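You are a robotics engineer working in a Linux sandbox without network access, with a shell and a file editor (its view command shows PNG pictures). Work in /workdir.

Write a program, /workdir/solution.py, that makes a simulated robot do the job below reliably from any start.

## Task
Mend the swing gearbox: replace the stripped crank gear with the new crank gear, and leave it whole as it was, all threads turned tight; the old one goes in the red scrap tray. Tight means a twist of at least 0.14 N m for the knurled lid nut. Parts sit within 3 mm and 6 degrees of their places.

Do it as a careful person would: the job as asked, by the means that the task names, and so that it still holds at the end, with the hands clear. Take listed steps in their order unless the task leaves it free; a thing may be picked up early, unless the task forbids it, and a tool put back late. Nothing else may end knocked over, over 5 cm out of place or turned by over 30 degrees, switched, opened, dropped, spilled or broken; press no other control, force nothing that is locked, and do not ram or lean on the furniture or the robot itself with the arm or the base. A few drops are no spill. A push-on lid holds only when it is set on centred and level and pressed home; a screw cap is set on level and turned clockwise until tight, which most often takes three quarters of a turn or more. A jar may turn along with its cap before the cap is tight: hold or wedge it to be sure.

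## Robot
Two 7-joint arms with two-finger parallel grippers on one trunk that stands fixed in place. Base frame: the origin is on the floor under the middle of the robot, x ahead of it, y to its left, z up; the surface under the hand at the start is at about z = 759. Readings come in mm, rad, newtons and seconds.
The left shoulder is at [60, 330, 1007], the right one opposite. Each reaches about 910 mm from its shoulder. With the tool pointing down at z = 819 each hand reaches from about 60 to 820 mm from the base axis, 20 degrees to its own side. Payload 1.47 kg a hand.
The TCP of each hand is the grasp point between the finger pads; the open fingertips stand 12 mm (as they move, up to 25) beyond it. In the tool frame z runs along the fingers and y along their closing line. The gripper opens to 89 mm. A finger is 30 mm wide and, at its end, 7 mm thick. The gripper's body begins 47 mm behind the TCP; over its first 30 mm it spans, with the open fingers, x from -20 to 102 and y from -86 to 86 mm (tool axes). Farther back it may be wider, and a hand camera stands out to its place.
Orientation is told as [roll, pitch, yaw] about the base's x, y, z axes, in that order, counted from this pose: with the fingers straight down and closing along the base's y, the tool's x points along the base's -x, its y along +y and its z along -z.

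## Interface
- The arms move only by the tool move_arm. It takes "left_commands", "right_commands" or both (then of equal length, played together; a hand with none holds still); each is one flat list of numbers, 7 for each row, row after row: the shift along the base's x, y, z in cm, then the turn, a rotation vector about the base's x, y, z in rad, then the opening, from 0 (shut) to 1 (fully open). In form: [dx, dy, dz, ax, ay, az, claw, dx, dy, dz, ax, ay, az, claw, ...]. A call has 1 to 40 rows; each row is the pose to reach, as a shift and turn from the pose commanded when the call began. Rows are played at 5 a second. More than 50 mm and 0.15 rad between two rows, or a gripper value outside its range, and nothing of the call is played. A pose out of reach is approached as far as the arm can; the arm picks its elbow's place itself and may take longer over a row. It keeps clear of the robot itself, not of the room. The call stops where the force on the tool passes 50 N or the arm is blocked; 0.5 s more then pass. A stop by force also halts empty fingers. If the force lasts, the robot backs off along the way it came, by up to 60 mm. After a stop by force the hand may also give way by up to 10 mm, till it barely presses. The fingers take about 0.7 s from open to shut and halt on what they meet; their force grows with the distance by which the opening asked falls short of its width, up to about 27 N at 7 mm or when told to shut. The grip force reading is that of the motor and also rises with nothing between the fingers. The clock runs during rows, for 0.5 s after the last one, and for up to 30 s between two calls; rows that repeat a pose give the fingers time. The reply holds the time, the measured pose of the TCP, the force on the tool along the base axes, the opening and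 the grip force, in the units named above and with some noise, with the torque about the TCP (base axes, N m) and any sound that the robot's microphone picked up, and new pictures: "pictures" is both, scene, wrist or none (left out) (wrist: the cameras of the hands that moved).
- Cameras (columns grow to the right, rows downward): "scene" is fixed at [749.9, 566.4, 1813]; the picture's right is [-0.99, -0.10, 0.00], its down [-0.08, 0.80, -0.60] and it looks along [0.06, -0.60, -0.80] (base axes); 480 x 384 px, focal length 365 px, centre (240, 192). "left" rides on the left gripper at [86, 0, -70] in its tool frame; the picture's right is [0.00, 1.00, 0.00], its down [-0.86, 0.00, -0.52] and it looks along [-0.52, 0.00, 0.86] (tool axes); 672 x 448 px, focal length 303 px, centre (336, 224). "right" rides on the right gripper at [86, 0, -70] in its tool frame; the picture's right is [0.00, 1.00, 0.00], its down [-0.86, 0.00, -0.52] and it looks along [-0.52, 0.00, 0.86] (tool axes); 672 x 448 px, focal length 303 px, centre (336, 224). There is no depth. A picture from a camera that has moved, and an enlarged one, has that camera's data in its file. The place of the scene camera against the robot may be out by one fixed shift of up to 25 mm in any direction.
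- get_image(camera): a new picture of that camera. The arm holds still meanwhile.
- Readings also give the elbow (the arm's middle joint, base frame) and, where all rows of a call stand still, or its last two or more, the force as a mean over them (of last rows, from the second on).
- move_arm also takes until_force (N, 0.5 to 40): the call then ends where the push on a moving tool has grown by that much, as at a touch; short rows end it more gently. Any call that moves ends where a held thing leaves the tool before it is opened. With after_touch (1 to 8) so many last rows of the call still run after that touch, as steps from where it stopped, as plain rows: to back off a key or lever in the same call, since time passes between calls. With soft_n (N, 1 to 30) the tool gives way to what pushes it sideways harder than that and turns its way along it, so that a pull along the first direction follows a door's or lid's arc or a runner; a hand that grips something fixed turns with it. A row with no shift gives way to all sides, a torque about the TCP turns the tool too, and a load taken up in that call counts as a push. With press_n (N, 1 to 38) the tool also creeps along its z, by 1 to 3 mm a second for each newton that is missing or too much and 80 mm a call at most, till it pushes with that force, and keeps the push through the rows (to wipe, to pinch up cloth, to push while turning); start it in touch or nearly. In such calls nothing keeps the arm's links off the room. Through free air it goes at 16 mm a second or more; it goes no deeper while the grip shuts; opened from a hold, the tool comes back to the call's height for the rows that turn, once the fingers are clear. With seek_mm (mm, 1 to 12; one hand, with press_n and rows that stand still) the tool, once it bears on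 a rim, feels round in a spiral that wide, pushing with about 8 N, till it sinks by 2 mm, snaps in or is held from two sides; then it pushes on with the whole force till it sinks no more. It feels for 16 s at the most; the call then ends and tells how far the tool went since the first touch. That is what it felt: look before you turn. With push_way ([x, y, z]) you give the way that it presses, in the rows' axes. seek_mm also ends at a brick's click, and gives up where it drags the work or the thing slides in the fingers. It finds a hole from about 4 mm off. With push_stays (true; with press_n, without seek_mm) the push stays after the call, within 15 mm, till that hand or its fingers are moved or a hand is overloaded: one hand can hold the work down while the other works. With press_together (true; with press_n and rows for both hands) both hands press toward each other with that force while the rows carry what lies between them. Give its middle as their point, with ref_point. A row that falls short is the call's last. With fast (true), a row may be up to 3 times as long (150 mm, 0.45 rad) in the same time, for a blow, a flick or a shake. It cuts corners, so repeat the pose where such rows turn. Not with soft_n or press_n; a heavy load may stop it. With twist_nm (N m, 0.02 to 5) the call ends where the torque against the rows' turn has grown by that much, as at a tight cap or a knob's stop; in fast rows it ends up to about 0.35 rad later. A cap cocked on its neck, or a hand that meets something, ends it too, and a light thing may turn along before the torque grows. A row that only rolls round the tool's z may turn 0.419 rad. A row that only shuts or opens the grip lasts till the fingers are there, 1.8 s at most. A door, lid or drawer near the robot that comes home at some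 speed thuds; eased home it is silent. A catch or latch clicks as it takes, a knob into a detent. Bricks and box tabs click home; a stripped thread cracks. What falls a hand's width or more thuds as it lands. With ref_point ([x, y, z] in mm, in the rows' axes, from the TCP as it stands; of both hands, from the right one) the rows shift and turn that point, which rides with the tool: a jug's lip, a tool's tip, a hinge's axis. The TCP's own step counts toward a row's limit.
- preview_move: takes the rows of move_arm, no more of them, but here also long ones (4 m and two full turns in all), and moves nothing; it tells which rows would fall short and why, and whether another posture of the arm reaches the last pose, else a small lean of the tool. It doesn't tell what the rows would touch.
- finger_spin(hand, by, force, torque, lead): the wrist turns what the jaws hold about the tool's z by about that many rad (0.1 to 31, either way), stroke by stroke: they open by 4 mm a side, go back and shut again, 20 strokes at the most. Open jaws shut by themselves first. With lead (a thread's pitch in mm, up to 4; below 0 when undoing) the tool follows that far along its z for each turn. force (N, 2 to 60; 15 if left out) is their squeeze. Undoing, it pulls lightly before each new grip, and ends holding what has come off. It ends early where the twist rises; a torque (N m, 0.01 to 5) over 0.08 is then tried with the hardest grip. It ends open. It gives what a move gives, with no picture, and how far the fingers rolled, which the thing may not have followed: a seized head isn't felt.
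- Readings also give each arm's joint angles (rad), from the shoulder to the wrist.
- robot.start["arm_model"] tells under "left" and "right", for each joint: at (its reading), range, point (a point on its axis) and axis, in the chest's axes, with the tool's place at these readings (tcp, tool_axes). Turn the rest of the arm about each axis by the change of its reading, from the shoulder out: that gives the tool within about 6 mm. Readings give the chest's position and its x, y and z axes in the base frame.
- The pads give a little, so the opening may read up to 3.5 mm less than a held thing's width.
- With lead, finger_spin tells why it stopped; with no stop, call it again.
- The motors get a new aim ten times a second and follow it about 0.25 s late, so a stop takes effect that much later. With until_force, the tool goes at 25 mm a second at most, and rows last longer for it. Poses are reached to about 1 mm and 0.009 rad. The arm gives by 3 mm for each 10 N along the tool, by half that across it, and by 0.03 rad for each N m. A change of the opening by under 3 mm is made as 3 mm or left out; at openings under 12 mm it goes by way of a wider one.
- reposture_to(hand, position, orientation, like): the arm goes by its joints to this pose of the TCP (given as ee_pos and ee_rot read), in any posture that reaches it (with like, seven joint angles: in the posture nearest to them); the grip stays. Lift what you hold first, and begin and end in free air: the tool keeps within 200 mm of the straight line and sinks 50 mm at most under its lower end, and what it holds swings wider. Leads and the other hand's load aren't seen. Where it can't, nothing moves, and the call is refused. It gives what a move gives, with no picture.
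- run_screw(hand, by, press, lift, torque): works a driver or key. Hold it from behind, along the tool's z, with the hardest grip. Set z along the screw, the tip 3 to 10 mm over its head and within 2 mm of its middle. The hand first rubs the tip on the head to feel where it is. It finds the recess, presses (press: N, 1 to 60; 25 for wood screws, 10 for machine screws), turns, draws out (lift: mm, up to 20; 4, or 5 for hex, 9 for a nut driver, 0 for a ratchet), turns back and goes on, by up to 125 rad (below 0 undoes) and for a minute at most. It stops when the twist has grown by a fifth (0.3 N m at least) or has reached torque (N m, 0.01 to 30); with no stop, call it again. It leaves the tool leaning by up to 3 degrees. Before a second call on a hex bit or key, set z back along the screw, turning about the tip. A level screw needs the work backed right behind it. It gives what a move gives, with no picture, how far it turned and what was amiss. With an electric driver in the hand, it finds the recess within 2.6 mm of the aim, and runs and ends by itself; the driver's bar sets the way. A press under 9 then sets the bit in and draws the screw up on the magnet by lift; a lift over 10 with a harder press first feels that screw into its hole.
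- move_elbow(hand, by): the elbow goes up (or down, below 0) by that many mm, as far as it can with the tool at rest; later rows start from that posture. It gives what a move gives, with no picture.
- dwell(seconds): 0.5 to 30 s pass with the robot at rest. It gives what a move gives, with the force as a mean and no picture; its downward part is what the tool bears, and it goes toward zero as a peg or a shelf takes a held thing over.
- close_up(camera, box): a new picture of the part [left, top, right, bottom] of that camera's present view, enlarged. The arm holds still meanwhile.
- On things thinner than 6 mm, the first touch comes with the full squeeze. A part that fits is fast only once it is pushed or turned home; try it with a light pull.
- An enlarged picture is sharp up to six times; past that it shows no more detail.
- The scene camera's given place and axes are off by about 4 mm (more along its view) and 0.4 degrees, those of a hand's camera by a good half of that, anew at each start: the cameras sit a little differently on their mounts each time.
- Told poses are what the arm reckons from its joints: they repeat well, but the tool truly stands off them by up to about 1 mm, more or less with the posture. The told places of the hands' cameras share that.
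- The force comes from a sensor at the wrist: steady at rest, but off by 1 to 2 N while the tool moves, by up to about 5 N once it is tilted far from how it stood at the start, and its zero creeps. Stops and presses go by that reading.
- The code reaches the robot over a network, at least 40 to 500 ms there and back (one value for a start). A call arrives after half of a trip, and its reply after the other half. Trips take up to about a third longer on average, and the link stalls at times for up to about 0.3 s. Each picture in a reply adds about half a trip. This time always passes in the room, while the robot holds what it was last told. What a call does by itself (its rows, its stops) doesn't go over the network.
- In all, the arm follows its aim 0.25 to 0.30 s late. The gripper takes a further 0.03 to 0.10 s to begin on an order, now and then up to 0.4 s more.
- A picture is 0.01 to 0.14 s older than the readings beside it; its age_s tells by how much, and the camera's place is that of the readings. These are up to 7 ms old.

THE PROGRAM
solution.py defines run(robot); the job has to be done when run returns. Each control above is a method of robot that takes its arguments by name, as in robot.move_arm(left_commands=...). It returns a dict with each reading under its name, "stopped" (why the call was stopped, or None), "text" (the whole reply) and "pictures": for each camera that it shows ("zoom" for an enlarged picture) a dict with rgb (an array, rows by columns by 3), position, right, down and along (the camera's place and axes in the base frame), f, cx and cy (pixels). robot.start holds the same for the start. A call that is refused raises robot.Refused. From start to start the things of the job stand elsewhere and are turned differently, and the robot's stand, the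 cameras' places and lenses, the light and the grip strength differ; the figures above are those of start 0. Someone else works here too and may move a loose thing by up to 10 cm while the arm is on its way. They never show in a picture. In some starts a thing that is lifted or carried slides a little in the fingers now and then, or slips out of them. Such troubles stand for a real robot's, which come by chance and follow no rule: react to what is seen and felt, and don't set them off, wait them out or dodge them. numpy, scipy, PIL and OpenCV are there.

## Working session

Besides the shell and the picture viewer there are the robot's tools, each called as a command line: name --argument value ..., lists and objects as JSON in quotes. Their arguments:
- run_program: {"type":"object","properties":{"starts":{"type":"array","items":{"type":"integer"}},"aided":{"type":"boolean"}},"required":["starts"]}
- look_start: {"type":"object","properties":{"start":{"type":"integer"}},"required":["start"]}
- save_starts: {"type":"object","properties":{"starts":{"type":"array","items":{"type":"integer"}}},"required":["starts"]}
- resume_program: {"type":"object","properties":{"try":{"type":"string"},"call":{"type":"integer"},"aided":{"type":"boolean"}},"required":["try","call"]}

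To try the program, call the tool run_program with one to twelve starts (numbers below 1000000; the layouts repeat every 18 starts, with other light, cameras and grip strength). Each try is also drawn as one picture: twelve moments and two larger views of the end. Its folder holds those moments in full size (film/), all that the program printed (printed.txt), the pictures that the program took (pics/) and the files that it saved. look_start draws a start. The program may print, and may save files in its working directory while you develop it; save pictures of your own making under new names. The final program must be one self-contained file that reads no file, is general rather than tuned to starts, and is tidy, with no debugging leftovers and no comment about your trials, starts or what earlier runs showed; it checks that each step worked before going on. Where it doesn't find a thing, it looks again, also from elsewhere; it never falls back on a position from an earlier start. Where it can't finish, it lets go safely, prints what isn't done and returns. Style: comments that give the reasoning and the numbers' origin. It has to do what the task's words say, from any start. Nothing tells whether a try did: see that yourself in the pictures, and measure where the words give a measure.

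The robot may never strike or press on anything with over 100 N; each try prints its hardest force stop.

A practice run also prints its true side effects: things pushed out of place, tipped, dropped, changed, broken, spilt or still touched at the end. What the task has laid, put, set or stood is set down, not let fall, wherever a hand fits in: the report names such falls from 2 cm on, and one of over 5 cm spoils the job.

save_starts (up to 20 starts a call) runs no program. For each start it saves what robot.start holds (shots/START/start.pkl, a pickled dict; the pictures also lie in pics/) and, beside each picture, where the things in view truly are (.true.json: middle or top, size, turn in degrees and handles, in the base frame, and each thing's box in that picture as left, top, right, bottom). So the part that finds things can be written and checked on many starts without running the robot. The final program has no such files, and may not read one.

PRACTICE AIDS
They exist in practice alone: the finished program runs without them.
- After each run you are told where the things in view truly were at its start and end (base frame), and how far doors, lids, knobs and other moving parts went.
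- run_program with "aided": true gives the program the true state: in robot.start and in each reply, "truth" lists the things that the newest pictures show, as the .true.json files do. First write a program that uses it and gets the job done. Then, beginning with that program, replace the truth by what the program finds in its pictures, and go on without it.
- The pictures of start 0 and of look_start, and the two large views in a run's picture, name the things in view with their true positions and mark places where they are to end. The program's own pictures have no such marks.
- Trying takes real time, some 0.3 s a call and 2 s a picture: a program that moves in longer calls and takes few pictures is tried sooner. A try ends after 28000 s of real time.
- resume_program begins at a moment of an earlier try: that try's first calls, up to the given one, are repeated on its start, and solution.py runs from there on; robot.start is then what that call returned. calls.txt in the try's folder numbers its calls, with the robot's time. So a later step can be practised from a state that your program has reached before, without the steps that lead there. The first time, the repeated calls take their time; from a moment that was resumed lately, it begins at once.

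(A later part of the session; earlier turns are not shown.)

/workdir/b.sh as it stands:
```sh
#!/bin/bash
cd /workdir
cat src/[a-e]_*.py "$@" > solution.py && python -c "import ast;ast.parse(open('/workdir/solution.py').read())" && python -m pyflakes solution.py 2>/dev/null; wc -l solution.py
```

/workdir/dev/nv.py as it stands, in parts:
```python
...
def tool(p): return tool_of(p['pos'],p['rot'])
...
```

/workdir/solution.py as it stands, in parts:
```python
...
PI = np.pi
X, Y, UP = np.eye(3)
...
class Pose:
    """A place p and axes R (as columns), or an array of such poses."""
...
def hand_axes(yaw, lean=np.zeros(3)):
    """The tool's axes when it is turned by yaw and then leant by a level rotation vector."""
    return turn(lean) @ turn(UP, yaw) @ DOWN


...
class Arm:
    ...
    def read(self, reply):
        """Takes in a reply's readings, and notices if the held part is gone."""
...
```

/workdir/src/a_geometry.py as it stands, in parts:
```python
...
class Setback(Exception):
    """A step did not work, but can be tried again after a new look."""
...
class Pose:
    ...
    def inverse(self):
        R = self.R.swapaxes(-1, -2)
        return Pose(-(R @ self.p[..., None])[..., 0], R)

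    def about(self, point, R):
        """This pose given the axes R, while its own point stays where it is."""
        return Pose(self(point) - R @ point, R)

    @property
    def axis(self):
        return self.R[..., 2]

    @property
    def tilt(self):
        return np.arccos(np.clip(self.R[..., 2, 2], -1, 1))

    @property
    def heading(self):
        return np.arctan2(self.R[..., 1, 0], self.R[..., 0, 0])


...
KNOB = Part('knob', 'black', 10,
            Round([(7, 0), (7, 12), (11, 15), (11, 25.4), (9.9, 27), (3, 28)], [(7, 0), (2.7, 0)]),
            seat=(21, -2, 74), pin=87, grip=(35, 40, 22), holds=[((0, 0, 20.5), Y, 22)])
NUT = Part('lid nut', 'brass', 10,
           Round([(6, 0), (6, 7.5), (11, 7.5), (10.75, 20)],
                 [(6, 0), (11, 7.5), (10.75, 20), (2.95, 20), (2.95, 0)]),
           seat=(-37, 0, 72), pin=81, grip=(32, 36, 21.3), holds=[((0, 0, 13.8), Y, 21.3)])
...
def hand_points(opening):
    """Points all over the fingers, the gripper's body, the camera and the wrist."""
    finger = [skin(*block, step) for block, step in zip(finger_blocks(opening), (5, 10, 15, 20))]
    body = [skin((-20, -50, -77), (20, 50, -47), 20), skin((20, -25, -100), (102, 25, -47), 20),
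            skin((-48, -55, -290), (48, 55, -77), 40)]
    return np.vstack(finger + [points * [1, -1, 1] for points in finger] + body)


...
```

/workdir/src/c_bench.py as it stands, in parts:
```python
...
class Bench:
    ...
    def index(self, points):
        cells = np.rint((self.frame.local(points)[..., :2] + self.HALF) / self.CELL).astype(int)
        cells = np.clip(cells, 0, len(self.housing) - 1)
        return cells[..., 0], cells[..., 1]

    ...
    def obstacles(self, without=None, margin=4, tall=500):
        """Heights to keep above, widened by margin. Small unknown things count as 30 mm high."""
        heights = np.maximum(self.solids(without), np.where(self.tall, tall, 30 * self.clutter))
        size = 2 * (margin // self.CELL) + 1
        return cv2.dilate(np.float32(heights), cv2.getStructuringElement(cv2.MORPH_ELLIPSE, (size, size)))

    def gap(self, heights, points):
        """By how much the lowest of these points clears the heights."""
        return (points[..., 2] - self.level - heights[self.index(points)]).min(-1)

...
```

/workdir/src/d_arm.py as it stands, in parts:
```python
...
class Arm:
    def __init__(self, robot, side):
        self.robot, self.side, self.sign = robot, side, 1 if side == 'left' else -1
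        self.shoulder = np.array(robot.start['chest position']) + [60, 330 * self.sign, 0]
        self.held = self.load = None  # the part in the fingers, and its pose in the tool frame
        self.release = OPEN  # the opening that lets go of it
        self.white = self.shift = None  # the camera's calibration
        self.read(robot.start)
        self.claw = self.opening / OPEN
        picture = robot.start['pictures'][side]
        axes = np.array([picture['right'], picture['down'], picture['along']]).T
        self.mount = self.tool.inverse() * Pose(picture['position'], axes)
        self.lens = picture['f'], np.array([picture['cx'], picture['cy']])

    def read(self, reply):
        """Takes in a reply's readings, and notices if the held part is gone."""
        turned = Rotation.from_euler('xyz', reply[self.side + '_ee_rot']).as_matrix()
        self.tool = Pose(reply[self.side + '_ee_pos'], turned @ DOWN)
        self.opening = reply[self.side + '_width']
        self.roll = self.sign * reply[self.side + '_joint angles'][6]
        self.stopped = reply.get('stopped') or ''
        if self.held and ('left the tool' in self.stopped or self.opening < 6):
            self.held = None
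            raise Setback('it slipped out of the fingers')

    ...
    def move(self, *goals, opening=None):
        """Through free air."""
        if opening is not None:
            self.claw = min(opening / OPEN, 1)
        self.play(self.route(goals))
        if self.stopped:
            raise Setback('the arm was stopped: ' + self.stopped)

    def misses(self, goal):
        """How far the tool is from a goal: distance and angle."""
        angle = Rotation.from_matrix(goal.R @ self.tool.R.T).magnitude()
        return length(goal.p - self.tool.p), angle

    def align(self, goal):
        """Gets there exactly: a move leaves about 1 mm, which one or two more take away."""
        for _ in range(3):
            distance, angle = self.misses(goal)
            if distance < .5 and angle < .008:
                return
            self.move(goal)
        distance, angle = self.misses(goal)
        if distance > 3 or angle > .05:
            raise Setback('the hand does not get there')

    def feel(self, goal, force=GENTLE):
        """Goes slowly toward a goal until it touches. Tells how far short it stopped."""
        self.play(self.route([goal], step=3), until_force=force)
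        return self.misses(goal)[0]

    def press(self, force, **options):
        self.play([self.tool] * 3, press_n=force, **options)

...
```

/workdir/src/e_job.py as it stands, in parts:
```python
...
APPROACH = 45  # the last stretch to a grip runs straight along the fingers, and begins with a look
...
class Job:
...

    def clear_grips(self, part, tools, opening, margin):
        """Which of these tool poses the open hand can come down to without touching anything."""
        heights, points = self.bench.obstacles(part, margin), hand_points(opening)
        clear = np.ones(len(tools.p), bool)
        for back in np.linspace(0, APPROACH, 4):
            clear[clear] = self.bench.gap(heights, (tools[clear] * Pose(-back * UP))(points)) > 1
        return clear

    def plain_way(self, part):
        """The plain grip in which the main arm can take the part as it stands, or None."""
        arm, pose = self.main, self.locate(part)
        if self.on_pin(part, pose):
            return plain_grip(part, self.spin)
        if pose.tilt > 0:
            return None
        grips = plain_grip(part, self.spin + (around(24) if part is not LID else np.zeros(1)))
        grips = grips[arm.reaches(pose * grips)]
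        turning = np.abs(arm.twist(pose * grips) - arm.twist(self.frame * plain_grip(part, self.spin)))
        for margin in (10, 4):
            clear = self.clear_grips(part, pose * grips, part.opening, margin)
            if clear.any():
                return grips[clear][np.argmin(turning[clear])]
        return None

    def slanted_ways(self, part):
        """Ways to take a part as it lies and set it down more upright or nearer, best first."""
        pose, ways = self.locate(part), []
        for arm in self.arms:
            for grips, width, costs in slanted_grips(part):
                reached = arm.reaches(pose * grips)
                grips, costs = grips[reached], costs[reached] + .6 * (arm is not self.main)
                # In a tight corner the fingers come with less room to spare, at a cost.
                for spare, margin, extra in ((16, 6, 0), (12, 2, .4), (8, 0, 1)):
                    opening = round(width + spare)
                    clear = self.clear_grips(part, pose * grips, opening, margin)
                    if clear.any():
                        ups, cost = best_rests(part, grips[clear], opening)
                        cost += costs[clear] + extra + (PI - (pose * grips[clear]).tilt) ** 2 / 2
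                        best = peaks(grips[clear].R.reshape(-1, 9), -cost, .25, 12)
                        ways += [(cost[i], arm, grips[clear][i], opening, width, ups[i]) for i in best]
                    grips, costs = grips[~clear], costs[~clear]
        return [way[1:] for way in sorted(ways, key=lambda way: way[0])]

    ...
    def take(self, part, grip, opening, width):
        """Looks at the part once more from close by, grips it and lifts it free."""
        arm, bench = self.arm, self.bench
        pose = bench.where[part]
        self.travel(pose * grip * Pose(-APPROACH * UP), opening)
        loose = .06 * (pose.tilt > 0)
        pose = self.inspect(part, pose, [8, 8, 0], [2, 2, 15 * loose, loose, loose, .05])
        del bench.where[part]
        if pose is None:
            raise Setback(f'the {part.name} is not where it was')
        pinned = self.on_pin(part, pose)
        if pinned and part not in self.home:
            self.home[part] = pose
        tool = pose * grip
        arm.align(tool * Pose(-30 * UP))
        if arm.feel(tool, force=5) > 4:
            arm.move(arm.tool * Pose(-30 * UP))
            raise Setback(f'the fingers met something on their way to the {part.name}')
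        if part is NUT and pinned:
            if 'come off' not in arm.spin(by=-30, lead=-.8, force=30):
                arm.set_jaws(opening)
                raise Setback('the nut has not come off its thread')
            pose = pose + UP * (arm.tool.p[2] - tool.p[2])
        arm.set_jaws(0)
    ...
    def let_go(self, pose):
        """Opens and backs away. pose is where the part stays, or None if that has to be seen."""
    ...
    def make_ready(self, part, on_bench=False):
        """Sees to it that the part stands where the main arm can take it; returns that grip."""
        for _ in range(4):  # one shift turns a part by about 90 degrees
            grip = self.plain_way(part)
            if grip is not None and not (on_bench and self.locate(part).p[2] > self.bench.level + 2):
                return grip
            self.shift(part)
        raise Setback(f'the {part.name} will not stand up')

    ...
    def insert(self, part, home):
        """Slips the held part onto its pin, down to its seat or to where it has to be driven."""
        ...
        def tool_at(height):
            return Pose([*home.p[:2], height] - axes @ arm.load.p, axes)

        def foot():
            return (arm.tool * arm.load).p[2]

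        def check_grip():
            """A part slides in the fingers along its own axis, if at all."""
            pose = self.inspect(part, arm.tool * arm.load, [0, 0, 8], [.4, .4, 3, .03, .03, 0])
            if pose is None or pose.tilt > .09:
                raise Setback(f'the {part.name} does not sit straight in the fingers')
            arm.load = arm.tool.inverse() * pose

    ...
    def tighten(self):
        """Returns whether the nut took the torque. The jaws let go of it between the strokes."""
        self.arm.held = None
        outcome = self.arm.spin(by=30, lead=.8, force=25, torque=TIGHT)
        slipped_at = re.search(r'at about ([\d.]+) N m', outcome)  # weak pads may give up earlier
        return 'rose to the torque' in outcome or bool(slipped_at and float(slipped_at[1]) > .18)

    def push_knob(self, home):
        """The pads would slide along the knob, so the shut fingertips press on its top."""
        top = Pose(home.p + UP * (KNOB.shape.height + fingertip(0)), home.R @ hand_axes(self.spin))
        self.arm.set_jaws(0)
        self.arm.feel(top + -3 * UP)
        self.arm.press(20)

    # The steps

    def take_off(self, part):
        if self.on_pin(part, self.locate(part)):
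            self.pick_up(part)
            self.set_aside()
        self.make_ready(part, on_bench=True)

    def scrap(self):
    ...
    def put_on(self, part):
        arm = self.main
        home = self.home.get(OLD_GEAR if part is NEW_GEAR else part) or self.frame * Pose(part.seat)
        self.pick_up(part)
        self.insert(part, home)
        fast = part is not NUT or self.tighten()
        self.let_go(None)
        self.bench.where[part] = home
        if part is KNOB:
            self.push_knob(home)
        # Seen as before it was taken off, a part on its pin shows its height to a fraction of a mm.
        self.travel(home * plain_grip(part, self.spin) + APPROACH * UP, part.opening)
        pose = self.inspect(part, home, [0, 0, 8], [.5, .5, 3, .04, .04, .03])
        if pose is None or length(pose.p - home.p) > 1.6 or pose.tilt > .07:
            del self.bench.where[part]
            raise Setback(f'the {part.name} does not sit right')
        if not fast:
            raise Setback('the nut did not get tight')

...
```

```bash
cd /workdir; cat > /tmp/exp.py <<'E'

def run(robot):
    np.set_printoptions(suppress=True,precision=1,linewidth=200)
    a=Arm(robot,'right'); aim=a.tool
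    def go(goal,hold=1,n=1,**k):
        nonlocal aim
        rows=[]
        for s in list(np.arange(1,n+1)/n)+[1]*hold:
            rows+=[*(goal.p-aim.p)*s/10,*Rotation.from_matrix(goal.R@aim.R.T).as_rotvec()*s,.3]
        a.read(robot.move_arm(right_commands=[float(x) for x in rows],**k)); aim=goal
        return f'{a.tool.p-goal.p}{1000*Rotation.from_matrix(a.tool.R@goal.R.T).as_rotvec().round(3)}'.replace('. ',' ').replace('  ',' ')
    G=Pose([607,-162,930],hand_axes(-PI/2))
    print('arrive',go(G,n=14))
    print('zero',*[go(G) for i in range(3)])
    print('tiny',*[go(G+X*.1*(-1)**i) for i in range(6)])
    print('x steps',*[go(G+X*.5*i) for i in range(1,7)])
    print('back',go(G))
    print('z steps',*[go(G+UP*-3*i) for i in range(1,7)])
    print('up-down',*[go(G+UP*-10*(i%2),n=3) for i in range(8)])
    print('up-down uf',*[go(G+UP*-10*(i%2),n=3,until_force=3) for i in range(8)])
E
cat src/[a-d]_*.py /tmp/exp.py > solution.py
```

```text
(no output)
```

run_program --starts '[1]' --aided true

```text
start 1: the program ran to its end; ended at 55 s after 39 calls; force stops 0; side effects: none; picture: runs/031_start1/film.png
truly, at the start (base frame, mm): new crank gear middle [674.0, 16.0, 772.0], turned -141.0 degrees; gearbox lid middle [610.0, -142.0, 823.0], turned -90.0 degrees; knurled lid nut middle [610.0, -105.0, 841.0], turned -90.0 degrees; swing knob middle [608.0, -163.0, 847.0], turned -90.0 degrees; swing scrap top [511.0, -113.0, 763.0], turned -101.0 degrees; red scrap tray middle [511.0, -113.0, 771.0], turned -101.0 degrees
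truly, at the end (base frame, mm): new crank gear middle [674.0, 16.0, 772.0], turned -141.0 degrees; gearbox lid middle [610.0, -142.0, 823.0], turned -90.0 degrees; knurled lid nut middle [610.0, -105.0, 841.0], turned -90.0 degrees; swing knob middle [608.0, -163.0, 847.0], turned -90.0 degrees; swing scrap top [511.0, -113.0, 763.0], turned -101.0 degrees; red scrap tray middle [511.0, -113.0, 771.0], turned -101.0 degrees
arrive [-92 -92  75.1][ 2 -4 875.]
zero [-92.4 -91.7 75.8][ 4 -4 875.] [-92.4 -91.7 75.7][ 4 -4 875.] [-92.4 -91.7 75.7][ 4 -4 875.]
tiny [-92.5 -91.7 75.7][ 4 -4 875.] [-92.3 -91.7 75.7][ 4 -4 875.] [-92.5 -91.7 75.7][ 4 -4 875.] [-92.3 -91.7 75.7][ 4 -4 875.] [-92.5 -91.7 75.7][ 4 -4 875.] [-92.3 -91.7 75.7][ 4 -4 875.]
x steps [-91.8 -92.2 75.9][ 4 -4 875.] [-92.5 -92.2 75.9][ 4 -4 875.] [-92.9 -92.1 75.9][ 4 -4 875.] [-92.8 -90.8 74.4][ -3  2 875.] [-92.8 -90.8 74 ][ -0  6 880.] [-93.3 -90.7 74.1][ -0  6 880.]
back [-92.9 -91.5 74.2][ -0  6 880.]
z steps [-92.7 -91.3 73.9][ -0  6 880.] [-92.7 -91.4 73.7][ -0  6 880.] [-92.5 -91.5 73.6][ -0  6 880.] [-92.5 -91.4 73.6][ -0  6 880.] [-92.4 -91.1 73.4][ -0  6 880.] [-93.7 -90.9 73.7][ 1  6 880.]
up-down [-93.2 -91.2 74 ][ -0  6 880.] [-93.1 -91.2 73.5][ -0  6 880.] [-93.1 -90.7 74.2][ -0  6 880.] [-93.1 -91.4 73.4][ -0  6 880.] [-93.2 -91.3 73.6][ -0  6 880.] [-93.2 -91.4 74.1][ 1  4 880.] [-93.2 -91.2 73.3][ -0  6 880.] [-92.9 -90.8 73.9][ 1  4 880.]
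up-down uf [-93.1 -90.8 74.4][ 1  4 880.] [-93.1 -91.1 74.1][ -0  6 880.] [-93 -91 74.][ -0  6 880.] [-93 -90.8 73.6][ -0  6 880.] [-92.9 -90.9 73.7][ -0  6 880.] [-93 -90.4 73.4][ -0  6 880.] [-93.1 -90.8 73.9][ -0  6 880.] [-93 -90.5 73.9][ -0  6 880.]
```

```bash
cd /workdir; python - <<'E'
p='src/d_arm.py'; s=open(p).read()
old=s[s.index("    def align(self, goal):"):s.index("    def feel(self")]
new='''    def align(self, goal):
        """Gets there exactly. The joints' play leaves an error of about 1 mm, which repeats as
        long as the hand comes from the same side: so it backs off and comes again."""
        for _ in range(3):
            distance, angle = self.misses(goal)
            if distance < .5 and angle < .008:
                return
            self.move(goal * Pose(-8 * UP), goal)
        distance, angle = self.misses(goal)
        if distance > 3 or angle > .05:
            raise Setback('the hand does not get there')

'''
s=s.replace(old,new)
s=s.replace("        for _ in range(4):\n            self.read(self.robot.finger_spin","        for _ in range(8):\n            self.read(self.robot.finger_spin")
s=s.replace("""        self.stopped = reply.get('stopped') or ''
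""","""        self.stopped = reply.get('stopped') or ''
        self.snapped |= bool(re.search('heard: .*snap', reply.get('text', '')))
""")
s=s.replace("""        self.white = self.shift = None  # the camera's calibration
""","""        self.snapped = False  # whether a snap was heard since this was last cleared
        self.white = self.shift = None  # the camera's calibration
""")
open(p,'w').write(s)

p='src/a_geometry.py'; s=open(p).read()
s=s.replace("""    @property
    def heading(self):""","""    @property
    def upright(self):
        return self.tilt < .001

    @property
    def heading(self):""")
open(p,'w').write(s)

p='src/e_job.py'; s=open(p).read()
s=s.replace("        if pose.tilt > 0:\n","        if not pose.upright:\n").replace("loose = .06 * (pose.tilt > 0)","loose = 0 if pose.upright else .06")
s=s.replace("""    def clear_grips(self, part, tools, opening, margin):
        \"\"\"Which of these tool poses the open hand can come down to without touching anything.\"\"\"
        heights, points = self.bench.obstacles(part, margin), hand_points(opening)
        clear = np.ones(len(tools.p), bool)
        for back in np.linspace(0, APPROACH, 4):
            clear[clear] = self.bench.gap(heights, (tools[clear] * Pose(-back * UP))(points)) > 1
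        return clear
""","""    def clear_grips(self, part, tools, opening, width, margin):
        \"\"\"At which of these tool poses the hand can come down and shut without touching anything.\"\"\"
        heights, clear = self.bench.obstacles(part, margin), np.ones(len(tools.p), bool)
        for back, jaws in [(0, width)] + [(back, opening) for back in np.linspace(0, APPROACH, 4)]:
            points = (tools[clear] * Pose(-back * UP))(hand_points(jaws))
            clear[clear] = self.bench.gap(heights, points) > 1
        return clear
""")
s=s.replace("self.clear_grips(part, pose * grips, part.opening, margin)","self.clear_grips(part, pose * grips, part.opening, part.width, margin)")
s=s.replace("self.clear_grips(part, pose * grips, opening, margin)","self.clear_grips(part, pose * grips, opening, width, margin)")
s=s.replace("""        arm.align(tool * Pose(-30 * UP))
""","""        arm.move(tool * Pose(-30 * UP))
        arm.align(tool * Pose(-30 * UP))
""")
s=s.replace("""        check_grip()
        arm.align(tool_at(foot()))
        arm.feel(tool_at(tip + 4))
        arm.align(tool_at(foot()))
""","""        check_grip()
        arm.feel(tool_at(tip + 4))
        arm.align(tool_at(foot()))
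""")
old=s[s.index("    def push_knob(self, home):"):s.index("    # The steps")]
new='''    def push_knob(self):
        """Returns whether the knob snapped home. Push fits take up to 30 N."""
        for force in (15, 20, 30):
            if not self.arm.snapped:
                self.arm.press(force, seek_mm=3)
        return self.arm.snapped

'''
s=s.replace(old,new)
s=s.replace("""        self.insert(part, home)
        fast = part is not NUT or self.tighten()
        self.let_go(None)
        self.bench.where[part] = home
        if part is KNOB:
            self.push_knob(home)
""","""        arm.snapped = False
        self.insert(part, home)
        fast = self.tighten() if part is NUT else self.push_knob() if part is KNOB else True
        self.let_go(home)
""")
s=s.replace("raise Setback('the nut did not get tight')","raise Setback(f'the {part.name} is not fast')")
open(p,'w').write(s)
E
./b.sh dev/hook.py
cat > lg.sh <<'E'
#!/bin/bash
# lg.sh dir from-pattern nlines
L=$1/log.txt; n=$(grep -nE "${2:-^> survey}" $L | sed -n ${4:-1}p | cut -d: -f1)
tail -n +$n $L | sed -E 's/ j \[[^]]*\]//; s/; the commanded pose[^]]*//; s/the force on the tool changed by as much as was asked/TOUCH/; s/stopped in row ([0-9]+) \([a-z]+ hand\):/stop\1/; s/ +/ /2g' | grep -vE " pic |^ *< inspect|^ *> inspect" | cut -c1-200 | head -${3:-60}
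E
chmod +x lg.sh
```

```text
1637 solution.py
```

run_program --starts '[1,4,5,6,7,8,9,10]' --aided true

```text
start 1: the program ran to its end; ended at 610 s after 181 calls; force stops 0; side effects: none; picture: runs/032_start1/film.png
truly, at the start (base frame, mm): new crank gear middle [674.0, 16.0, 772.0], turned -141.0 degrees; gearbox lid middle [610.0, -142.0, 823.0], turned -90.0 degrees; knurled lid nut middle [610.0, -105.0, 841.0], turned -90.0 degrees; swing knob middle [608.0, -163.0, 847.0], turned -90.0 degrees; swing scrap top [511.0, -113.0, 763.0], turned -101.0 degrees; red scrap tray middle [511.0, -113.0, 771.0], turned -101.0 degrees
truly, at the end (base frame, mm): new crank gear middle [608.0, -136.0, 812.0], turned -155.0 degrees; gearbox lid middle [610.0, -142.0, 823.0], turned -90.0 degrees; knurled lid nut middle [610.0, -105.0, 841.0], turned 5.0 degrees; swing knob middle [519.0, -218.0, 773.0], turned -120.0 degrees; stripped crank gear middle [513.0, -109.0, 776.0], turned -90.0 degrees; swing scrap top [511.0, -113.0, 763.0], turned -101.0 degrees; red scrap tray middle [511.0, -113.0, 771.0], turned -101.0 degrees; bare end shield middle [980.0, -150.0, 771.0], turned -90.0 degrees; bare end shield middle [980.0, -40.0, 771.0], turned -70.0 degrees; new ball bearing middle [970.0, 50.0, 762.0], turned -90.0 degrees; new ball bearing middle [990.0, 85.0, 762.0], turned -90.0 degrees
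truly, parts that move: press ram slides from 0 (shut) to 44 (open) mm: -0 at the start, -0 to -0 on the way, -0 at the end
~~~~~~~~~~~~^^^^^^^^^^^^^^
  File "solution.py", line 735, in obstacles
    heights = np.maximum(self.solids(without), np.where(self.tall, tall, 30 * self.clutter))
                         ~~~~~~~~~~~^^^^^^^^^
  File "solution.py", line 730, in solids
    return np.max([self.housing] + [self.footprint(thing, pose)
                                    ~~~~~~~~~~~~~~^^^^^^^^^^^^^
  File "solution.py", line 713, in footprint
    points, heights = pose(thing.shape.points), np.zeros_like(self.housing)
                           ^^^^^^^^^^^
AttributeError: 'NoneType' object has no attribute 'shape'

calls 181 clock 609.3 cpu 27

start 4: the program ran to its end; ended at 581 s after 174 calls; force stops 0; side effects: none; picture: runs/032_start4/film.png
truly, at the start (base frame, mm): new crank gear middle [519.0, -99.0, 772.0], turned -85.0 degrees; gearbox lid middle [610.0, -142.0, 823.0], turned -90.0 degrees; knurled lid nut middle [610.0, -105.0, 841.0], turned -90.0 degrees; swing knob middle [608.0, -163.0, 847.0], turned -90.0 degrees; swing scrap top [572.0, 39.0, 763.0], turned 8.0 degrees; red scrap tray middle [572.0, 39.0, 771.0], turned 8.0 degrees
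truly, at the end (base frame, mm): new crank gear middle [608.0, -136.0, 812.0], turned -97.0 degrees; worm wheel middle [608.0, -163.0, 812.0], turned -90.0 degrees; gearbox lid middle [611.0, -142.0, 823.0], turned -90.0 degrees; knurled lid nut middle [610.0, -105.0, 841.0], turned -32.0 degrees; swing knob middle [521.0, -196.0, 773.0], turned -105.0 degrees; stripped crank gear middle [566.0, 35.0, 776.0], turned -90.0 degrees; swing scrap top [572.0, 39.0, 763.0], turned 8.0 degrees; red scrap tray middle [572.0, 39.0, 771.0], turned 8.0 degrees; bare end shield middle [980.0, -150.0, 771.0], turned -90.0 degrees; bare end shield middle [980.0, -40.0, 771.0], turned -70.0 degrees; new ball bearing middle [970.0, 50.0, 762.0], turned -90.0 degrees; new ball bearing middle [990.0, 85.0, 762.0], turned -90.0 degrees
truly, parts that move: press ram slides from 0 (shut) to 44 (open) mm: -0 at the start, -0 to -0 on the way, -0 at the end; press lever turns from 0 (shut) to 115 (open) degrees: -0 at the start, -0 to -0 on the way, -0 at the end
~~~~~~~~~~~~^^^^^^^^^^^^^^
  File "solution.py", line 735, in obstacles
    heights = np.maximum(self.solids(without), np.where(self.tall, tall, 30 * self.clutter))
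                         ~~~~~~~~~~~^^^^^^^^^
  File "solution.py", line 730, in solids
    return np.max([self.housing] + [self.footprint(thing, pose)
                                    ~~~~~~~~~~~~~~^^^^^^^^^^^^^
  File "solution.py", line 713, in footprint
    points, heights = pose(thing.shape.points), np.zeros_like(self.housing)
                           ^^^^^^^^^^^
AttributeError: 'NoneType' object has no attribute 'shape'

calls 174 clock 581.0 cpu 26

start 5: the program ran to its end; ended at 836 s after 335 calls; force stops 0; side effects: none; picture: runs/032_start5/film.png
truly, at the start (base frame, mm): new crank gear middle [468.0, 399.0, 772.0], turned 22.0 degrees; gearbox lid middle [567.0, 437.0, 823.0], turned -45.0 degrees; knurled lid nut middle [541.0, 463.0, 841.0], turned -45.0 degrees; swing knob middle [581.0, 421.0, 847.0], turned -45.0 degrees; swing scrap top [428.0, 561.0, 763.0], turned 173.0 degrees; red scrap tray middle [428.0, 561.0, 771.0], turned 173.0 degrees
truly, at the end (base frame, mm): new crank gear middle [561.0, 440.0, 812.0], turned 22.0 degrees; gearbox lid middle [568.0, 437.0, 823.0], turned -45.0 degrees; knurled lid nut middle [448.0, 464.0, 769.0], turned -20.0 degrees; swing knob middle [542.0, 336.0, 773.0], turned -60.0 degrees; stripped crank gear middle [430.0, 562.0, 776.0], turned -60.0 degrees; swing scrap top [428.0, 561.0, 763.0], turned 173.0 degrees; red scrap tray middle [428.0, 561.0, 771.0], turned 173.0 degrees
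truly, parts that move: press ram slides from 0 (shut) to 44 (open) mm: -0 at the start, -0 to -0 on the way, -0 at the end; press lever turns from 0 (shut) to 115 (open) degrees: -0 at the start, -0 to -0 on the way, -0 at the end
fit the lid: the lid does not sit right; trying again
fit the lid: the lid does not sit right; trying again
fit the lid: the lid does not sit right; trying again
fit the lid: the lid does not sit right; trying again
fit the lid: the lid does not sit right; trying again
fit the lid: the lid does not sit right; trying again
fit the lid: the lid does not sit right; trying again
Giving up: it went wrong too often. Not done: fit the lid; screw the lid nut tight; push the knob home.
calls 335 clock 835.8 cpu 131

start 6: the program ran to its end; ended at 537 s after 168 calls; force stops 0; side effects: none; picture: runs/032_start6/film.png
truly, at the start (base frame, mm): new crank gear middle [515.0, 15.0, 772.0], turned -98.0 degrees; gearbox lid middle [610.0, -42.0, 823.0], turned -90.0 degrees; knurled lid nut middle [610.0, -5.0, 841.0], turned -90.0 degrees; swing knob middle [608.0, -63.0, 847.0], turned -90.0 degrees; swing scrap top [604.0, 146.0, 763.0], turned -51.0 degrees; red scrap tray middle [604.0, 146.0, 771.0], turned -51.0 degrees
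truly, at the end (base frame, mm): new crank gear middle [608.0, -36.0, 812.0], turned -97.0 degrees; worm wheel middle [608.0, -63.0, 812.0], turned -75.0 degrees; gearbox lid middle [610.0, -42.0, 823.0], turned -90.0 degrees; knurled lid nut middle [610.0, -5.0, 841.0], turned -99.0 degrees; swing knob middle [521.0, -96.0, 773.0], turned -105.0 degrees; stripped crank gear middle [612.0, 139.0, 776.0], turned -105.0 degrees; swing scrap top [604.0, 146.0, 763.0], turned -51.0 degrees; red scrap tray middle [604.0, 146.0, 771.0], turned -51.0 degrees; bare end shield middle [980.0, -50.0, 771.0], turned -90.0 degrees; bare end shield middle [980.0, 60.0, 771.0], turned -70.0 degrees; new ball bearing middle [970.0, 150.0, 762.0], turned -90.0 degrees; new ball bearing middle [990.0, 185.0, 762.0], turned -90.0 degrees
truly, parts that move: press ram slides from 0 (shut) to 44 (open) mm: -0 at the start, -0 to -0 on the way, -0 at the end
~~~~~~~~~~~~^^^^^^^^^^^^^^
  File "solution.py", line 735, in obstacles
    heights = np.maximum(self.solids(without), np.where(self.tall, tall, 30 * self.clutter))
                         ~~~~~~~~~~~^^^^^^^^^
  File "solution.py", line 730, in solids
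    return np.max([self.housing] + [self.footprint(thing, pose)
                                    ~~~~~~~~~~~~~~^^^^^^^^^^^^^
  File "solution.py", line 713, in footprint
    points, heights = pose(thing.shape.points), np.zeros_like(self.housing)
                           ^^^^^^^^^^^
AttributeError: 'NoneType' object has no attribute 'shape'

calls 168 clock 536.5 cpu 26

start 7: the program ran to its end; ended at 722 s after 253 calls; force stops 0; side effects: none; picture: runs/032_start7/film.png
truly, at the start (base frame, mm): new crank gear middle [633.0, 100.0, 772.0], turned 24.0 degrees; gearbox lid middle [560.0, -92.0, 823.0], turned -90.0 degrees; knurled lid nut middle [560.0, -55.0, 841.0], turned -90.0 degrees; swing knob middle [558.0, -113.0, 847.0], turned -90.0 degrees; swing scrap top [501.0, 35.0, 763.0], turned -87.0 degrees; red scrap tray middle [501.0, 35.0, 771.0], turned -87.0 degrees
truly, at the end (base frame, mm): new crank gear middle [558.0, -86.0, 812.0], turned 7.0 degrees; worm wheel middle [558.0, -113.0, 812.0], turned -90.0 degrees; gearbox lid middle [543.0, -83.0, 825.0], turned -94.0 degrees; knurled lid nut middle [602.0, 22.0, 769.0], turned -64.0 degrees; swing knob middle [471.0, -148.0, 773.0], turned -105.0 degrees; stripped crank gear middle [501.0, 40.0, 776.0], turned -75.0 degrees; swing scrap top [501.0, 35.0, 763.0], turned -87.0 degrees
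truly, parts that move: press ram slides from 0 (shut) to 44 (open) mm: -0 at the start, -0 to -0 on the way, -0 at the end; left front guard clip turns from 0 (shut) to 90 (open) degrees: 90 at the start, 90 to 90 on the way, 90 at the end
fit the lid: it slipped out of the fingers; trying again
fit the lid: there is no way to take hold of the lid; trying again
fit the lid: there is no way to take hold of the lid; trying again
fit the lid: there is no way to take hold of the lid; trying again
fit the lid: there is no way to take hold of the lid; trying again
fit the lid: there is no way to take hold of the lid; trying again
fit the lid: there is no way to take hold of the lid; trying again
Giving up: it went wrong too often. Not done: fit the lid; screw the lid nut tight; push the knob home.
calls 253 clock 721.7 cpu 195

start 8: the program ran to its end; ended at 714 s after 261 calls; force stops 0; side effects: none; picture: runs/032_start8/film.png
truly, at the start (base frame, mm): new crank gear middle [699.0, 95.0, 772.0], turned -138.0 degrees; gearbox lid middle [610.0, -42.0, 823.0], turned -90.0 degrees; knurled lid nut middle [610.0, -5.0, 841.0], turned -90.0 degrees; swing knob middle [608.0, -63.0, 847.0], turned -90.0 degrees; swing scrap top [586.0, 112.0, 763.0], turned 53.0 degrees; red scrap tray middle [586.0, 112.0, 771.0], turned 53.0 degrees
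truly, at the end (base frame, mm): new crank gear middle [608.0, -36.0, 812.0], turned -152.0 degrees; worm wheel middle [608.0, -63.0, 812.0], turned -76.0 degrees; gearbox lid middle [610.0, -42.0, 823.0], turned -90.0 degrees; knurled lid nut middle [610.0, -5.0, 841.0], turned -41.0 degrees; swing knob middle [520.0, -97.0, 773.0], turned -105.0 degrees; stripped crank gear middle [586.0, 111.0, 776.0], turned -89.0 degrees; swing scrap top [586.0, 112.0, 763.0], turned 53.0 degrees; red scrap tray middle [586.0, 112.0, 771.0], turned 53.0 degrees; bare end shield middle [980.0, -50.0, 771.0], turned -90.0 degrees; bare end shield middle [980.0, 60.0, 771.0], turned -70.0 degrees; new ball bearing middle [970.0, 150.0, 762.0], turned -90.0 degrees; new ball bearing middle [990.0, 185.0, 762.0], turned -90.0 degrees
truly, parts that move: press ram slides from 0 (shut) to 44 (open) mm: -0 at the start, -0 to -0 on the way, -0 at the end
lift the lid off: it slipped out of the fingers; trying again
fit the worm wheel: the fingers did not close on the worm wheel; trying again
fit the lid: it slipped out of the fingers; trying again
~~~~~~~~~~~~^^^^^^^^^^^^^^
  File "solution.py", line 735, in obstacles
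    heights = np.maximum(self.solids(without), np.where(self.tall, tall, 30 * self.clutter))
                         ~~~~~~~~~~~^^^^^^^^^
  File "solution.py", line 730, in solids
    return np.max([self.housing] + [self.footprint(thing, pose)
                                    ~~~~~~~~~~~~~~^^^^^^^^^^^^^
  File "solution.py", line 713, in footprint
    points, heights = pose(thing.shape.points), np.zeros_like(self.housing)
                           ^^^^^^^^^^^
AttributeError: 'NoneType' object has no attribute 'shape'

calls 261 clock 714.2 cpu 74

start 9: the program ran to its end; ended at 541 s after 183 calls; force stops 0; side effects: none; picture: runs/032_start9/film.png
truly, at the start (base frame, mm): new crank gear middle [589.0, 42.0, 772.0], turned 131.0 degrees; gearbox lid middle [660.0, -92.0, 823.0], turned -90.0 degrees; knurled lid nut middle [660.0, -55.0, 841.0], turned -90.0 degrees; swing knob middle [658.0, -113.0, 847.0], turned -90.0 degrees; swing scrap top [563.0, -89.0, 763.0], turned 180.0 degrees; red scrap tray middle [563.0, -89.0, 771.0], turned 180.0 degrees
truly, at the end (base frame, mm): new crank gear middle [658.0, -86.0, 812.0], turned 127.0 degrees; worm wheel middle [658.0, -113.0, 812.0], turned -90.0 degrees; gearbox lid middle [660.0, -92.0, 823.0], turned -90.0 degrees; knurled lid nut middle [660.0, -55.0, 841.0], turned -80.0 degrees; swing knob middle [571.0, -182.0, 773.0], turned -45.0 degrees; stripped crank gear middle [575.0, -95.0, 776.0], turned -75.0 degrees; swing scrap top [563.0, -89.0, 763.0], turned 180.0 degrees; red scrap tray middle [563.0, -89.0, 771.0], turned 180.0 degrees; bare end shield middle [1030.0, -100.0, 771.0], turned -90.0 degrees; bare end shield middle [1030.0, 10.0, 771.0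], turned -70.0 degrees; new ball bearing middle [1020.0, 100.0, 762.0], turned -90.0 degrees; new ball bearing middle [1040.0, 135.0, 762.0], turned -90.0 degrees
truly, parts that move: press ram slides from 0 (shut) to 44 (open) mm: -0 at the start, -0 to -0 on the way, -0 at the end
~~~~~~~~~~~~^^^^^^^^^^^^^^
  File "solution.py", line 735, in obstacles
    heights = np.maximum(self.solids(without), np.where(self.tall, tall, 30 * self.clutter))
                         ~~~~~~~~~~~^^^^^^^^^
  File "solution.py", line 730, in solids
    return np.max([self.housing] + [self.footprint(thing, pose)
                                    ~~~~~~~~~~~~~~^^^^^^^^^^^^^
  File "solution.py", line 713, in footprint
    points, heights = pose(thing.shape.points), np.zeros_like(self.housing)
                           ^^^^^^^^^^^
AttributeError: 'NoneType' object has no attribute 'shape'

calls 183 clock 540.7 cpu 26

start 10: the program ran to its end; ended at 569 s after 181 calls; force stops 0; side effects: none; picture: runs/032_start10/film.png
truly, at the start (base frame, mm): new crank gear middle [493.0, 117.0, 772.0], turned 38.0 degrees; gearbox lid middle [567.0, -58.0, 823.0], turned -45.0 degrees; knurled lid nut middle [541.0, -32.0, 841.0], turned -45.0 degrees; swing knob middle [581.0, -74.0, 847.0], turned -45.0 degrees; swing scrap top [422.0, -20.0, 763.0], turned -92.0 degrees; red scrap tray middle [422.0, -20.0, 771.0], turned -92.0 degrees
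truly, at the end (base frame, mm): new crank gear middle [561.0, -55.0, 812.0], turned 22.0 degrees; gearbox lid middle [568.0, -58.0, 823.0], turned -45.0 degrees; knurled lid nut middle [541.0, -32.0, 841.0], turned 36.0 degrees; swing knob middle [542.0, -159.0, 773.0], turned -90.0 degrees; stripped crank gear middle [420.0, -15.0, 776.0], turned -45.0 degrees; swing scrap top [422.0, -20.0, 763.0], turned -92.0 degrees; red scrap tray middle [422.0, -20.0, 771.0], turned -92.0 degrees; sponge middle [495.0, 566.0, 916.0]; bare end shield middle [834.0, 198.0, 771.0], turned -45.0 degrees; bare end shield middle [756.0, 276.0, 771.0], turned -25.0 degrees; new ball bearing middle [686.0, 333.0, 762.0], turned -45.0 degrees; nail brush middle [580.0, 637.0, 917.0], turned -53.0 degrees; new ball bearing middle [675.0, 371.0, 762.0], turned -45.0 degrees
truly, parts that move: press ram slides from 0 (shut) to 44 (open) mm: -0 at the start, -0 to -0 on the way, -0 at the end
~~~~~~~~~~~~^^^^^^^^^^^^^^
  File "solution.py", line 735, in obstacles
    heights = np.maximum(self.solids(without), np.where(self.tall, tall, 30 * self.clutter))
                         ~~~~~~~~~~~^^^^^^^^^
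  File "solution.py", line 730, in solids
    return np.max([self.housing] + [self.footprint(thing, pose)
                                    ~~~~~~~~~~~~~~^^^^^^^^^^^^^
  File "solution.py", line 713, in footprint
    points, heights = pose(thing.shape.points), np.zeros_like(self.housing)
                           ^^^^^^^^^^^
AttributeError: 'NoneType' object has no attribute 'shape'

calls 181 clock 568.5 cpu 27
```

```bash
cd /workdir; ./lg.sh runs/032_start5 "^> put_on lid" 62; echo; ./lg.sh runs/032_start7 "^> put_on lid" 45
```

```text
> put_on lid 
 > plain_way lid 
 < plain_way <[ 0. 0. 26.] yaw 0 lean 0> 0.0s 
 > take lid <[ 0. 0. 26.] yaw 0 lean 0> 72 56 
  #135 t373.7 l 2r <[579.7 421.1 892. ] yaw -45 lean 0> F [-1. 0.3 0.7] w 28.1 
  #136 t376.4 l 10r <[737. 478.8 832. ] yaw -45 lean 0> F [-0.9 0.2 0.5] w 72.5 
   judge inspect lid 1.53 <[737.5 479.3 760.7] hd -45 tilt 0.0> ERR [-0.46 0.3 1.7 ]
  #138 t378.3 l 2r <[737.5 480.3 816.7] yaw -45 lean 0> F [-0.9 0.3 0.7] w 72.5 
  #139 t379.9 l 4r <[737.7 478.6 816.9] yaw -45 lean 0> F [-1. 0.1 0.8] w 72.5 
  #140 t381.4 l 4r <[737.1 479.6 816.3] yaw -45 lean 0> F [-1. 0.3 0.8] w 72.5 
  #141 t383.0 l 4r <[737.3 479. 816.5] yaw -45 lean 0> F [-0.9 0.2 0.8] w 72.5 
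  #142 t385.9 l 11r <[738. 479.9 787.1] yaw -45 lean 0> F [-1. 0.1 0.9] w 72.5 {'until_force': 5} 
  #143 t387.7 l 3r <[738. 479.9 787.4] yaw -45 lean 0> F [-1.1 0. 0.9] w 55.9 
  #144 t389.4 l 5r <[737.7 479.7 797. ] yaw -45 lean 0> F [-1. 0.2 0. ] w 55.9 {'until_force': 16} 
 > insert lid <[566.6 437.3 816.7] hd -45 tilt 0.0> 
  #145 t391.4 l 5r <[737.7 480. 894.4] yaw -45 lean 0> F [-0.9 0.2 -0.5] w 55.9 
  #146 t393.5 l 7r <[565.8 436.5 888.5] yaw -45 lean 0> F [-0.9 0.2 0.3] w 55.9 
   judge inspect lid 1.63 <[566.2 436.2 860.9] hd -45 tilt 1.0> ERR [0.19 0.3 0.86]
  #148 t396.8 l 9r <[567.3 437.3 867.2] yaw -45 lean 0> F [-1. 0.1 0.2] w 55.9 {'until_force': 3} 
  #149 t398.3 l 4r <[566.2 437.2 867.6] yaw -45 lean 0> F [-1.2 0.2 0.1] w 55.9 
  #150 t401.1 l 10r <[566.4 437.7 843.8] yaw -45 lean 0> F [-0.9 0. 1.1] w 55.9 {'until_force': 3} ["stop10 TOUCH]
 > let_go <[566.6 437.3 816.7] hd -45 tilt 0.0> 
  #151 t402.6 l 3r <[566.4 437.8 843.9] yaw -45 lean 0> F [-1. 0.1 0.9] w 72.5 
  #152 t403.8 l 2r <[566.6 438.4 889.5] yaw -45 lean 0> F [-1. 0.3 0.9] w 72.5 
 #153 t405.0 l 2r <[566.5 437.2 887.2] yaw -45 lean 0> F [-1.1 0.3 0.7] w 72.5 
  judge inspect lid 1.82 <[567.3 437.3 814.5] hd -45 tilt 0.8> ERR [ 0.24 -0.62 -0.52]
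! put_on Setback('the lid does not sit right')
> put_on lid 
 > plain_way lid 
  > find lid 
   #155 t407.9 l 7r <[ 442.7 561.8 1050.5] yaw -45 lean 0> F [-1.2 0.5 0.4] w 88.8 
   #157 t410.2 l 4r <[ 532.4 472. 1050.6] yaw -45 lean 0> F [-1.3 0.1 0.7] w 88.8 
   #159 t412.2 l 4r <[ 620.3 384.6 1050.5] yaw -45 lean 0> F [-1. 0.3 0.7] w 88.8 
   #161 t415.4 l 5r <[595.5 413.2 883.1] yaw -51 lean 0> F [-1. 0.1 1.1] w 88.8 
   #163 t420.0 l 17r <[596.2 412.7 883.4] yaw -171 lean 0> F [-1.3 0.1 0.8] w 88.8 
   #165 t424.6 l 17r <[595.6 413.4 883. ] yaw 68 lean 0> F [-1.2 0.1 0.9] w 88.8 
   recognise lid [580.05 420.87 816.7 ] 1.39 <[566.9 438.3 815.7] hd -45 tilt 0.5> ERR [-0.14 0.3 0.69]
  < find None 17.5s 
 < plain_way <[ 0. 0. 26.] yaw 0 lean 0> 17.5s 
 > take lid <[ 0. 0. 26.] yaw 0 lean 0> 72 56 
  #167 t442.2 l 2r <[595.7 413.5 885.2] yaw 68 lean 0> F [-1.2 0.3 0.7] w 88.8 
  #168 t449.4 l 32r <[567.3 437.6 888.2] yaw -45 lean 0> F [-1.1 0.2 0.9] w 72.0 
   judge inspect lid 1.55 <[566.5 438. 816.7] hd -45 tilt 0.0> ERR [-0.49 0.01 1.7 ]
  #170 t451.2 l 2r <[566.5 438. 872.5] yaw -45 lean 0> F [-1.3 0.2 0.9] w 72.0 
  #171 t454.2 l 11r <[566.9 438.3 842.2] yaw -45 lean 0> F [-1.2 0.2 0.9] w 72.0 {'until_force': 5} 
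  #172 t455.7 l 3r <[566.6 438.1 842.3] yaw -45 lean 0> F [-1.2 0.2 0.9] w 55.9 
  #173 t458.5 l 10r <[566.2 437.8 867.8] yaw -45 lean 0> F [-1.3 0.2 0. ] w 55.9 {'until_force': 16} 
 > insert lid <[566.6 437.3 816.7] hd -45 tilt 0.0> 
  #174 t459.7 l 2r <[566. 437.9 871.5] yaw -45 lean 0> F [-1.1 0.2 0.1] w 55.9 
  #175 t460.9 l 2r <[567.3 437.8 887.6] yaw -45 lean 0> F [-1.1 0.3 0.1] w 55.9 
   judge inspect lid 1.59 <[567.7 437.5 861. ] hd -45 tilt 0.2> ERR [-0.3 -0.53 0.97]
  #177 t464.1 l 9r <[565.7 437.2 865.9] yaw -45 lean 0> F [-1. 0.4 0.3] w 55.9 {'until_force': 3} 
  #178 t465.7 l 4r <[566.1 438.5 865.6] yaw -45 lean 0> F [-1.1 0.4 0.1] w 55.9 
  #179 t467.2 l 4r <[565.9 437.1 866.3] yaw -45 lean 0> F [-1.1 0.1 0.1] w 55.9 
  #180 t468.8 l 4r <[566.9 438.1 866.5] yaw -45 lean 0> F [-1.1 0.3 0.2] w 55.9 
  #181 t471.6 l 10r <[566.5 438.1 842.4] yaw -45 lean 0> F [-1.2 0.5 0.9] w 55.9 {'until_force': 3} ["stop10 TOUCH]
 > let_go <[566.6 437.3 816.7] hd -45 tilt 0.0> 
  #182 t473.1 l 3r <[566.4 438.1 842.5] yaw -45 lean 0> F [-1. 0.4 0.8] w 72.5 
  #183 t474.5 l 3r <[566.4 438.1 887.4] yaw -45 lean 0> F [-1.1 0.4 0.6] w 72.5 
 #184 t475.7 l 2r <[566.3 436.9 887.2] yaw -45 lean 0> F [-1.2 0.6 0.5] w 72.5 
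  judge inspect lid 1.81 <[567.7 437.3 814.6] hd -45 tilt 0.7> ERR [ 0.68 -0.57 -0.42]
! put_on Setback('the lid does not sit right')

> put_on lid 
 > plain_way lid 
 < plain_way <[ 0. 0. 26.] yaw 0 lean 0> 0.0s 
 > take lid <[ 0. 0. 26.] yaw 0 lean 0> 72 56 
  #137 t360.1 l 2r <[ 556.5 -112.3 892.4] yaw -90 lean 0> F [-0.1 -0.2 -0.1] w 28.5 
  #138 t362.7 l 10r <[ 457.6 -243.4 830. ] yaw -90 lean 0> F [ 0.1 -0.4 -0.1] w 72.0 
   judge inspect lid 1.87 <[ 458.2 -243. 759.6] hd -90 tilt 0.0> ERR [0.23 1.03 0.6 ]
  #140 t364.1 l 2r <[ 458.5 -243.1 815.6] yaw -90 lean 0> F [-0.2 -0.4 0.3] w 72.0 
  #141 t367.1 l 12r <[ 458.5 -242.7 785.6] yaw -90 lean 0> F [-0.2 -0.2 0. ] w 72.0 {'until_force': 5} 
  #142 t368.7 l 3r <[ 458.4 -242.6 785.8] yaw -90 lean 0> F [ 0. -0.6 0.1] w 56.1 
  #143 t370.3 l 5r <[ 458.7 -243.2 795.8] yaw -90 lean 0> F [ 0. 0.1 -0.7] w 56.1 {'until_force': 16} 
 > insert lid <[559. -91.7 815.6] hd -90 tilt 0.0> 
  #144 t372.1 l 5r <[ 458.3 -242.5 892.1] yaw -90 lean 0> F [-0.1 0.2 -0.6] w 56.1 
  #145 t374.1 l 8r <[559.2 -91.3 888. ] yaw -90 lean 0> F [ 0. -0.1 0.4] w 0.0 ['stop8 the held thing left the tool]
 ! insert Setback('it slipped out of the fingers')
! put_on Setback('it slipped out of the fingers')
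> put_on lid 
 > plain_way lid 
  > find lid 
   #146 t376.1 l 7r <[ 558.3 82.3 1050.4] yaw -90 lean 0> F [-0.3 -0.3 -0.1] w 88.8 
   #148 t377.8 l 4r <[ 557.8 -42.8 1049.2] yaw -90 lean 0> F [ 0. -0.1 -0.2] w 88.8 
   #150 t379.4 l 4r <[ 519.3 -127.2 1043.4] yaw -90 lean 11> F [-0.1 0. -0.1] w 88.8 
   #152 t383.2 l 8r <[ 600.7 -307.7 947.2] yaw -109 lean 40> F [0. 0.2 0.1] w 88.8 
   #154 t387.4 l 17r <[ 601. -308.4 948.3] yaw 130 lean 40> F [0.1 0. 0.2] w 88.8 
   #156 t391.5 l 16r <[ 600.8 -308.7 947.3] yaw 10 lean 40> F [-0.1 0. 0.6] w 88.8 
   recognise lid [ 678.84 -426.53 831.6 ] 0.87 <[ 676. -416.3 811.5] hd -27 tilt 100.8> ERR [ 125.15 -333.35 -14.97]
  < find None 18.1s 
 < plain_way None 18.1s 
 > shift lid 
 ! shift Setback('there is no way to take hold of the lid')
! put_on Setback('there is no way to take hold of the lid')
> put_on lid 
 > plain_way lid 
  > find lid 
   #158 t417.0 l 39r <[ 558.5 82.2 1049.8] yaw -90 lean 0> F [-0.2 -0.4 0.7] w 88.8 
   #160 t418.7 l 4r <[ 557.9 -42.7 1049.7] yaw -90 lean 0> F [-0.1 -0.2 0.2] w 88.8 
   #162 t420.3 l 4r <[ 519. -127.3 1043.9] yaw -90 lean 11> F [-0.1 0. 0.1] w 88.8 
   #164 t423.3 l 5r <[ 559.8 -138. 882.1] yaw -103 lean 0> F [-0.2 -0.4 0.6] w 88.8 
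   #166 t427.6 l 17r <[ 558.5 -138.4 881.9] yaw 137 lean 0> F [-0.3 0. 0.2] w 88.8 
   #168 t431.7 l 17r <[ 558.3 -139. 881.8] yaw 16 lean 0> F [-0.4 -0.5 -0.1] w 88.8 
   recognise lid [ 582.84 -186.53 847.6 ] 0.24 <[ 596.5 -176.1 831.7] hd 176 tilt 91.4> ERR [ 53.09 -101.09 6.53]
   #170 t446.4 l 2r <[ 558.4 -138.7 903.2] yaw 16 lean 0> F [-0.5 -0.2 0.3] w 88.8 
   #171 t448.4 l 7r <[ 601. -308.7 947.5] yaw 10 lean 40> F [-0.4 -0.8 0.2] w 88.8 
   #173 t452.7 l 17r <[ 601.3 -308.9 947.9] yaw 130 lean 40> F [-0.3 -0.6 0.1] w 88.8 
   #175 t457.0 l 17r <[ 601.2 -307.8 947.7] yaw -109 lean 40> F [-0.1 -0.6 0.3] w 88.8 
```

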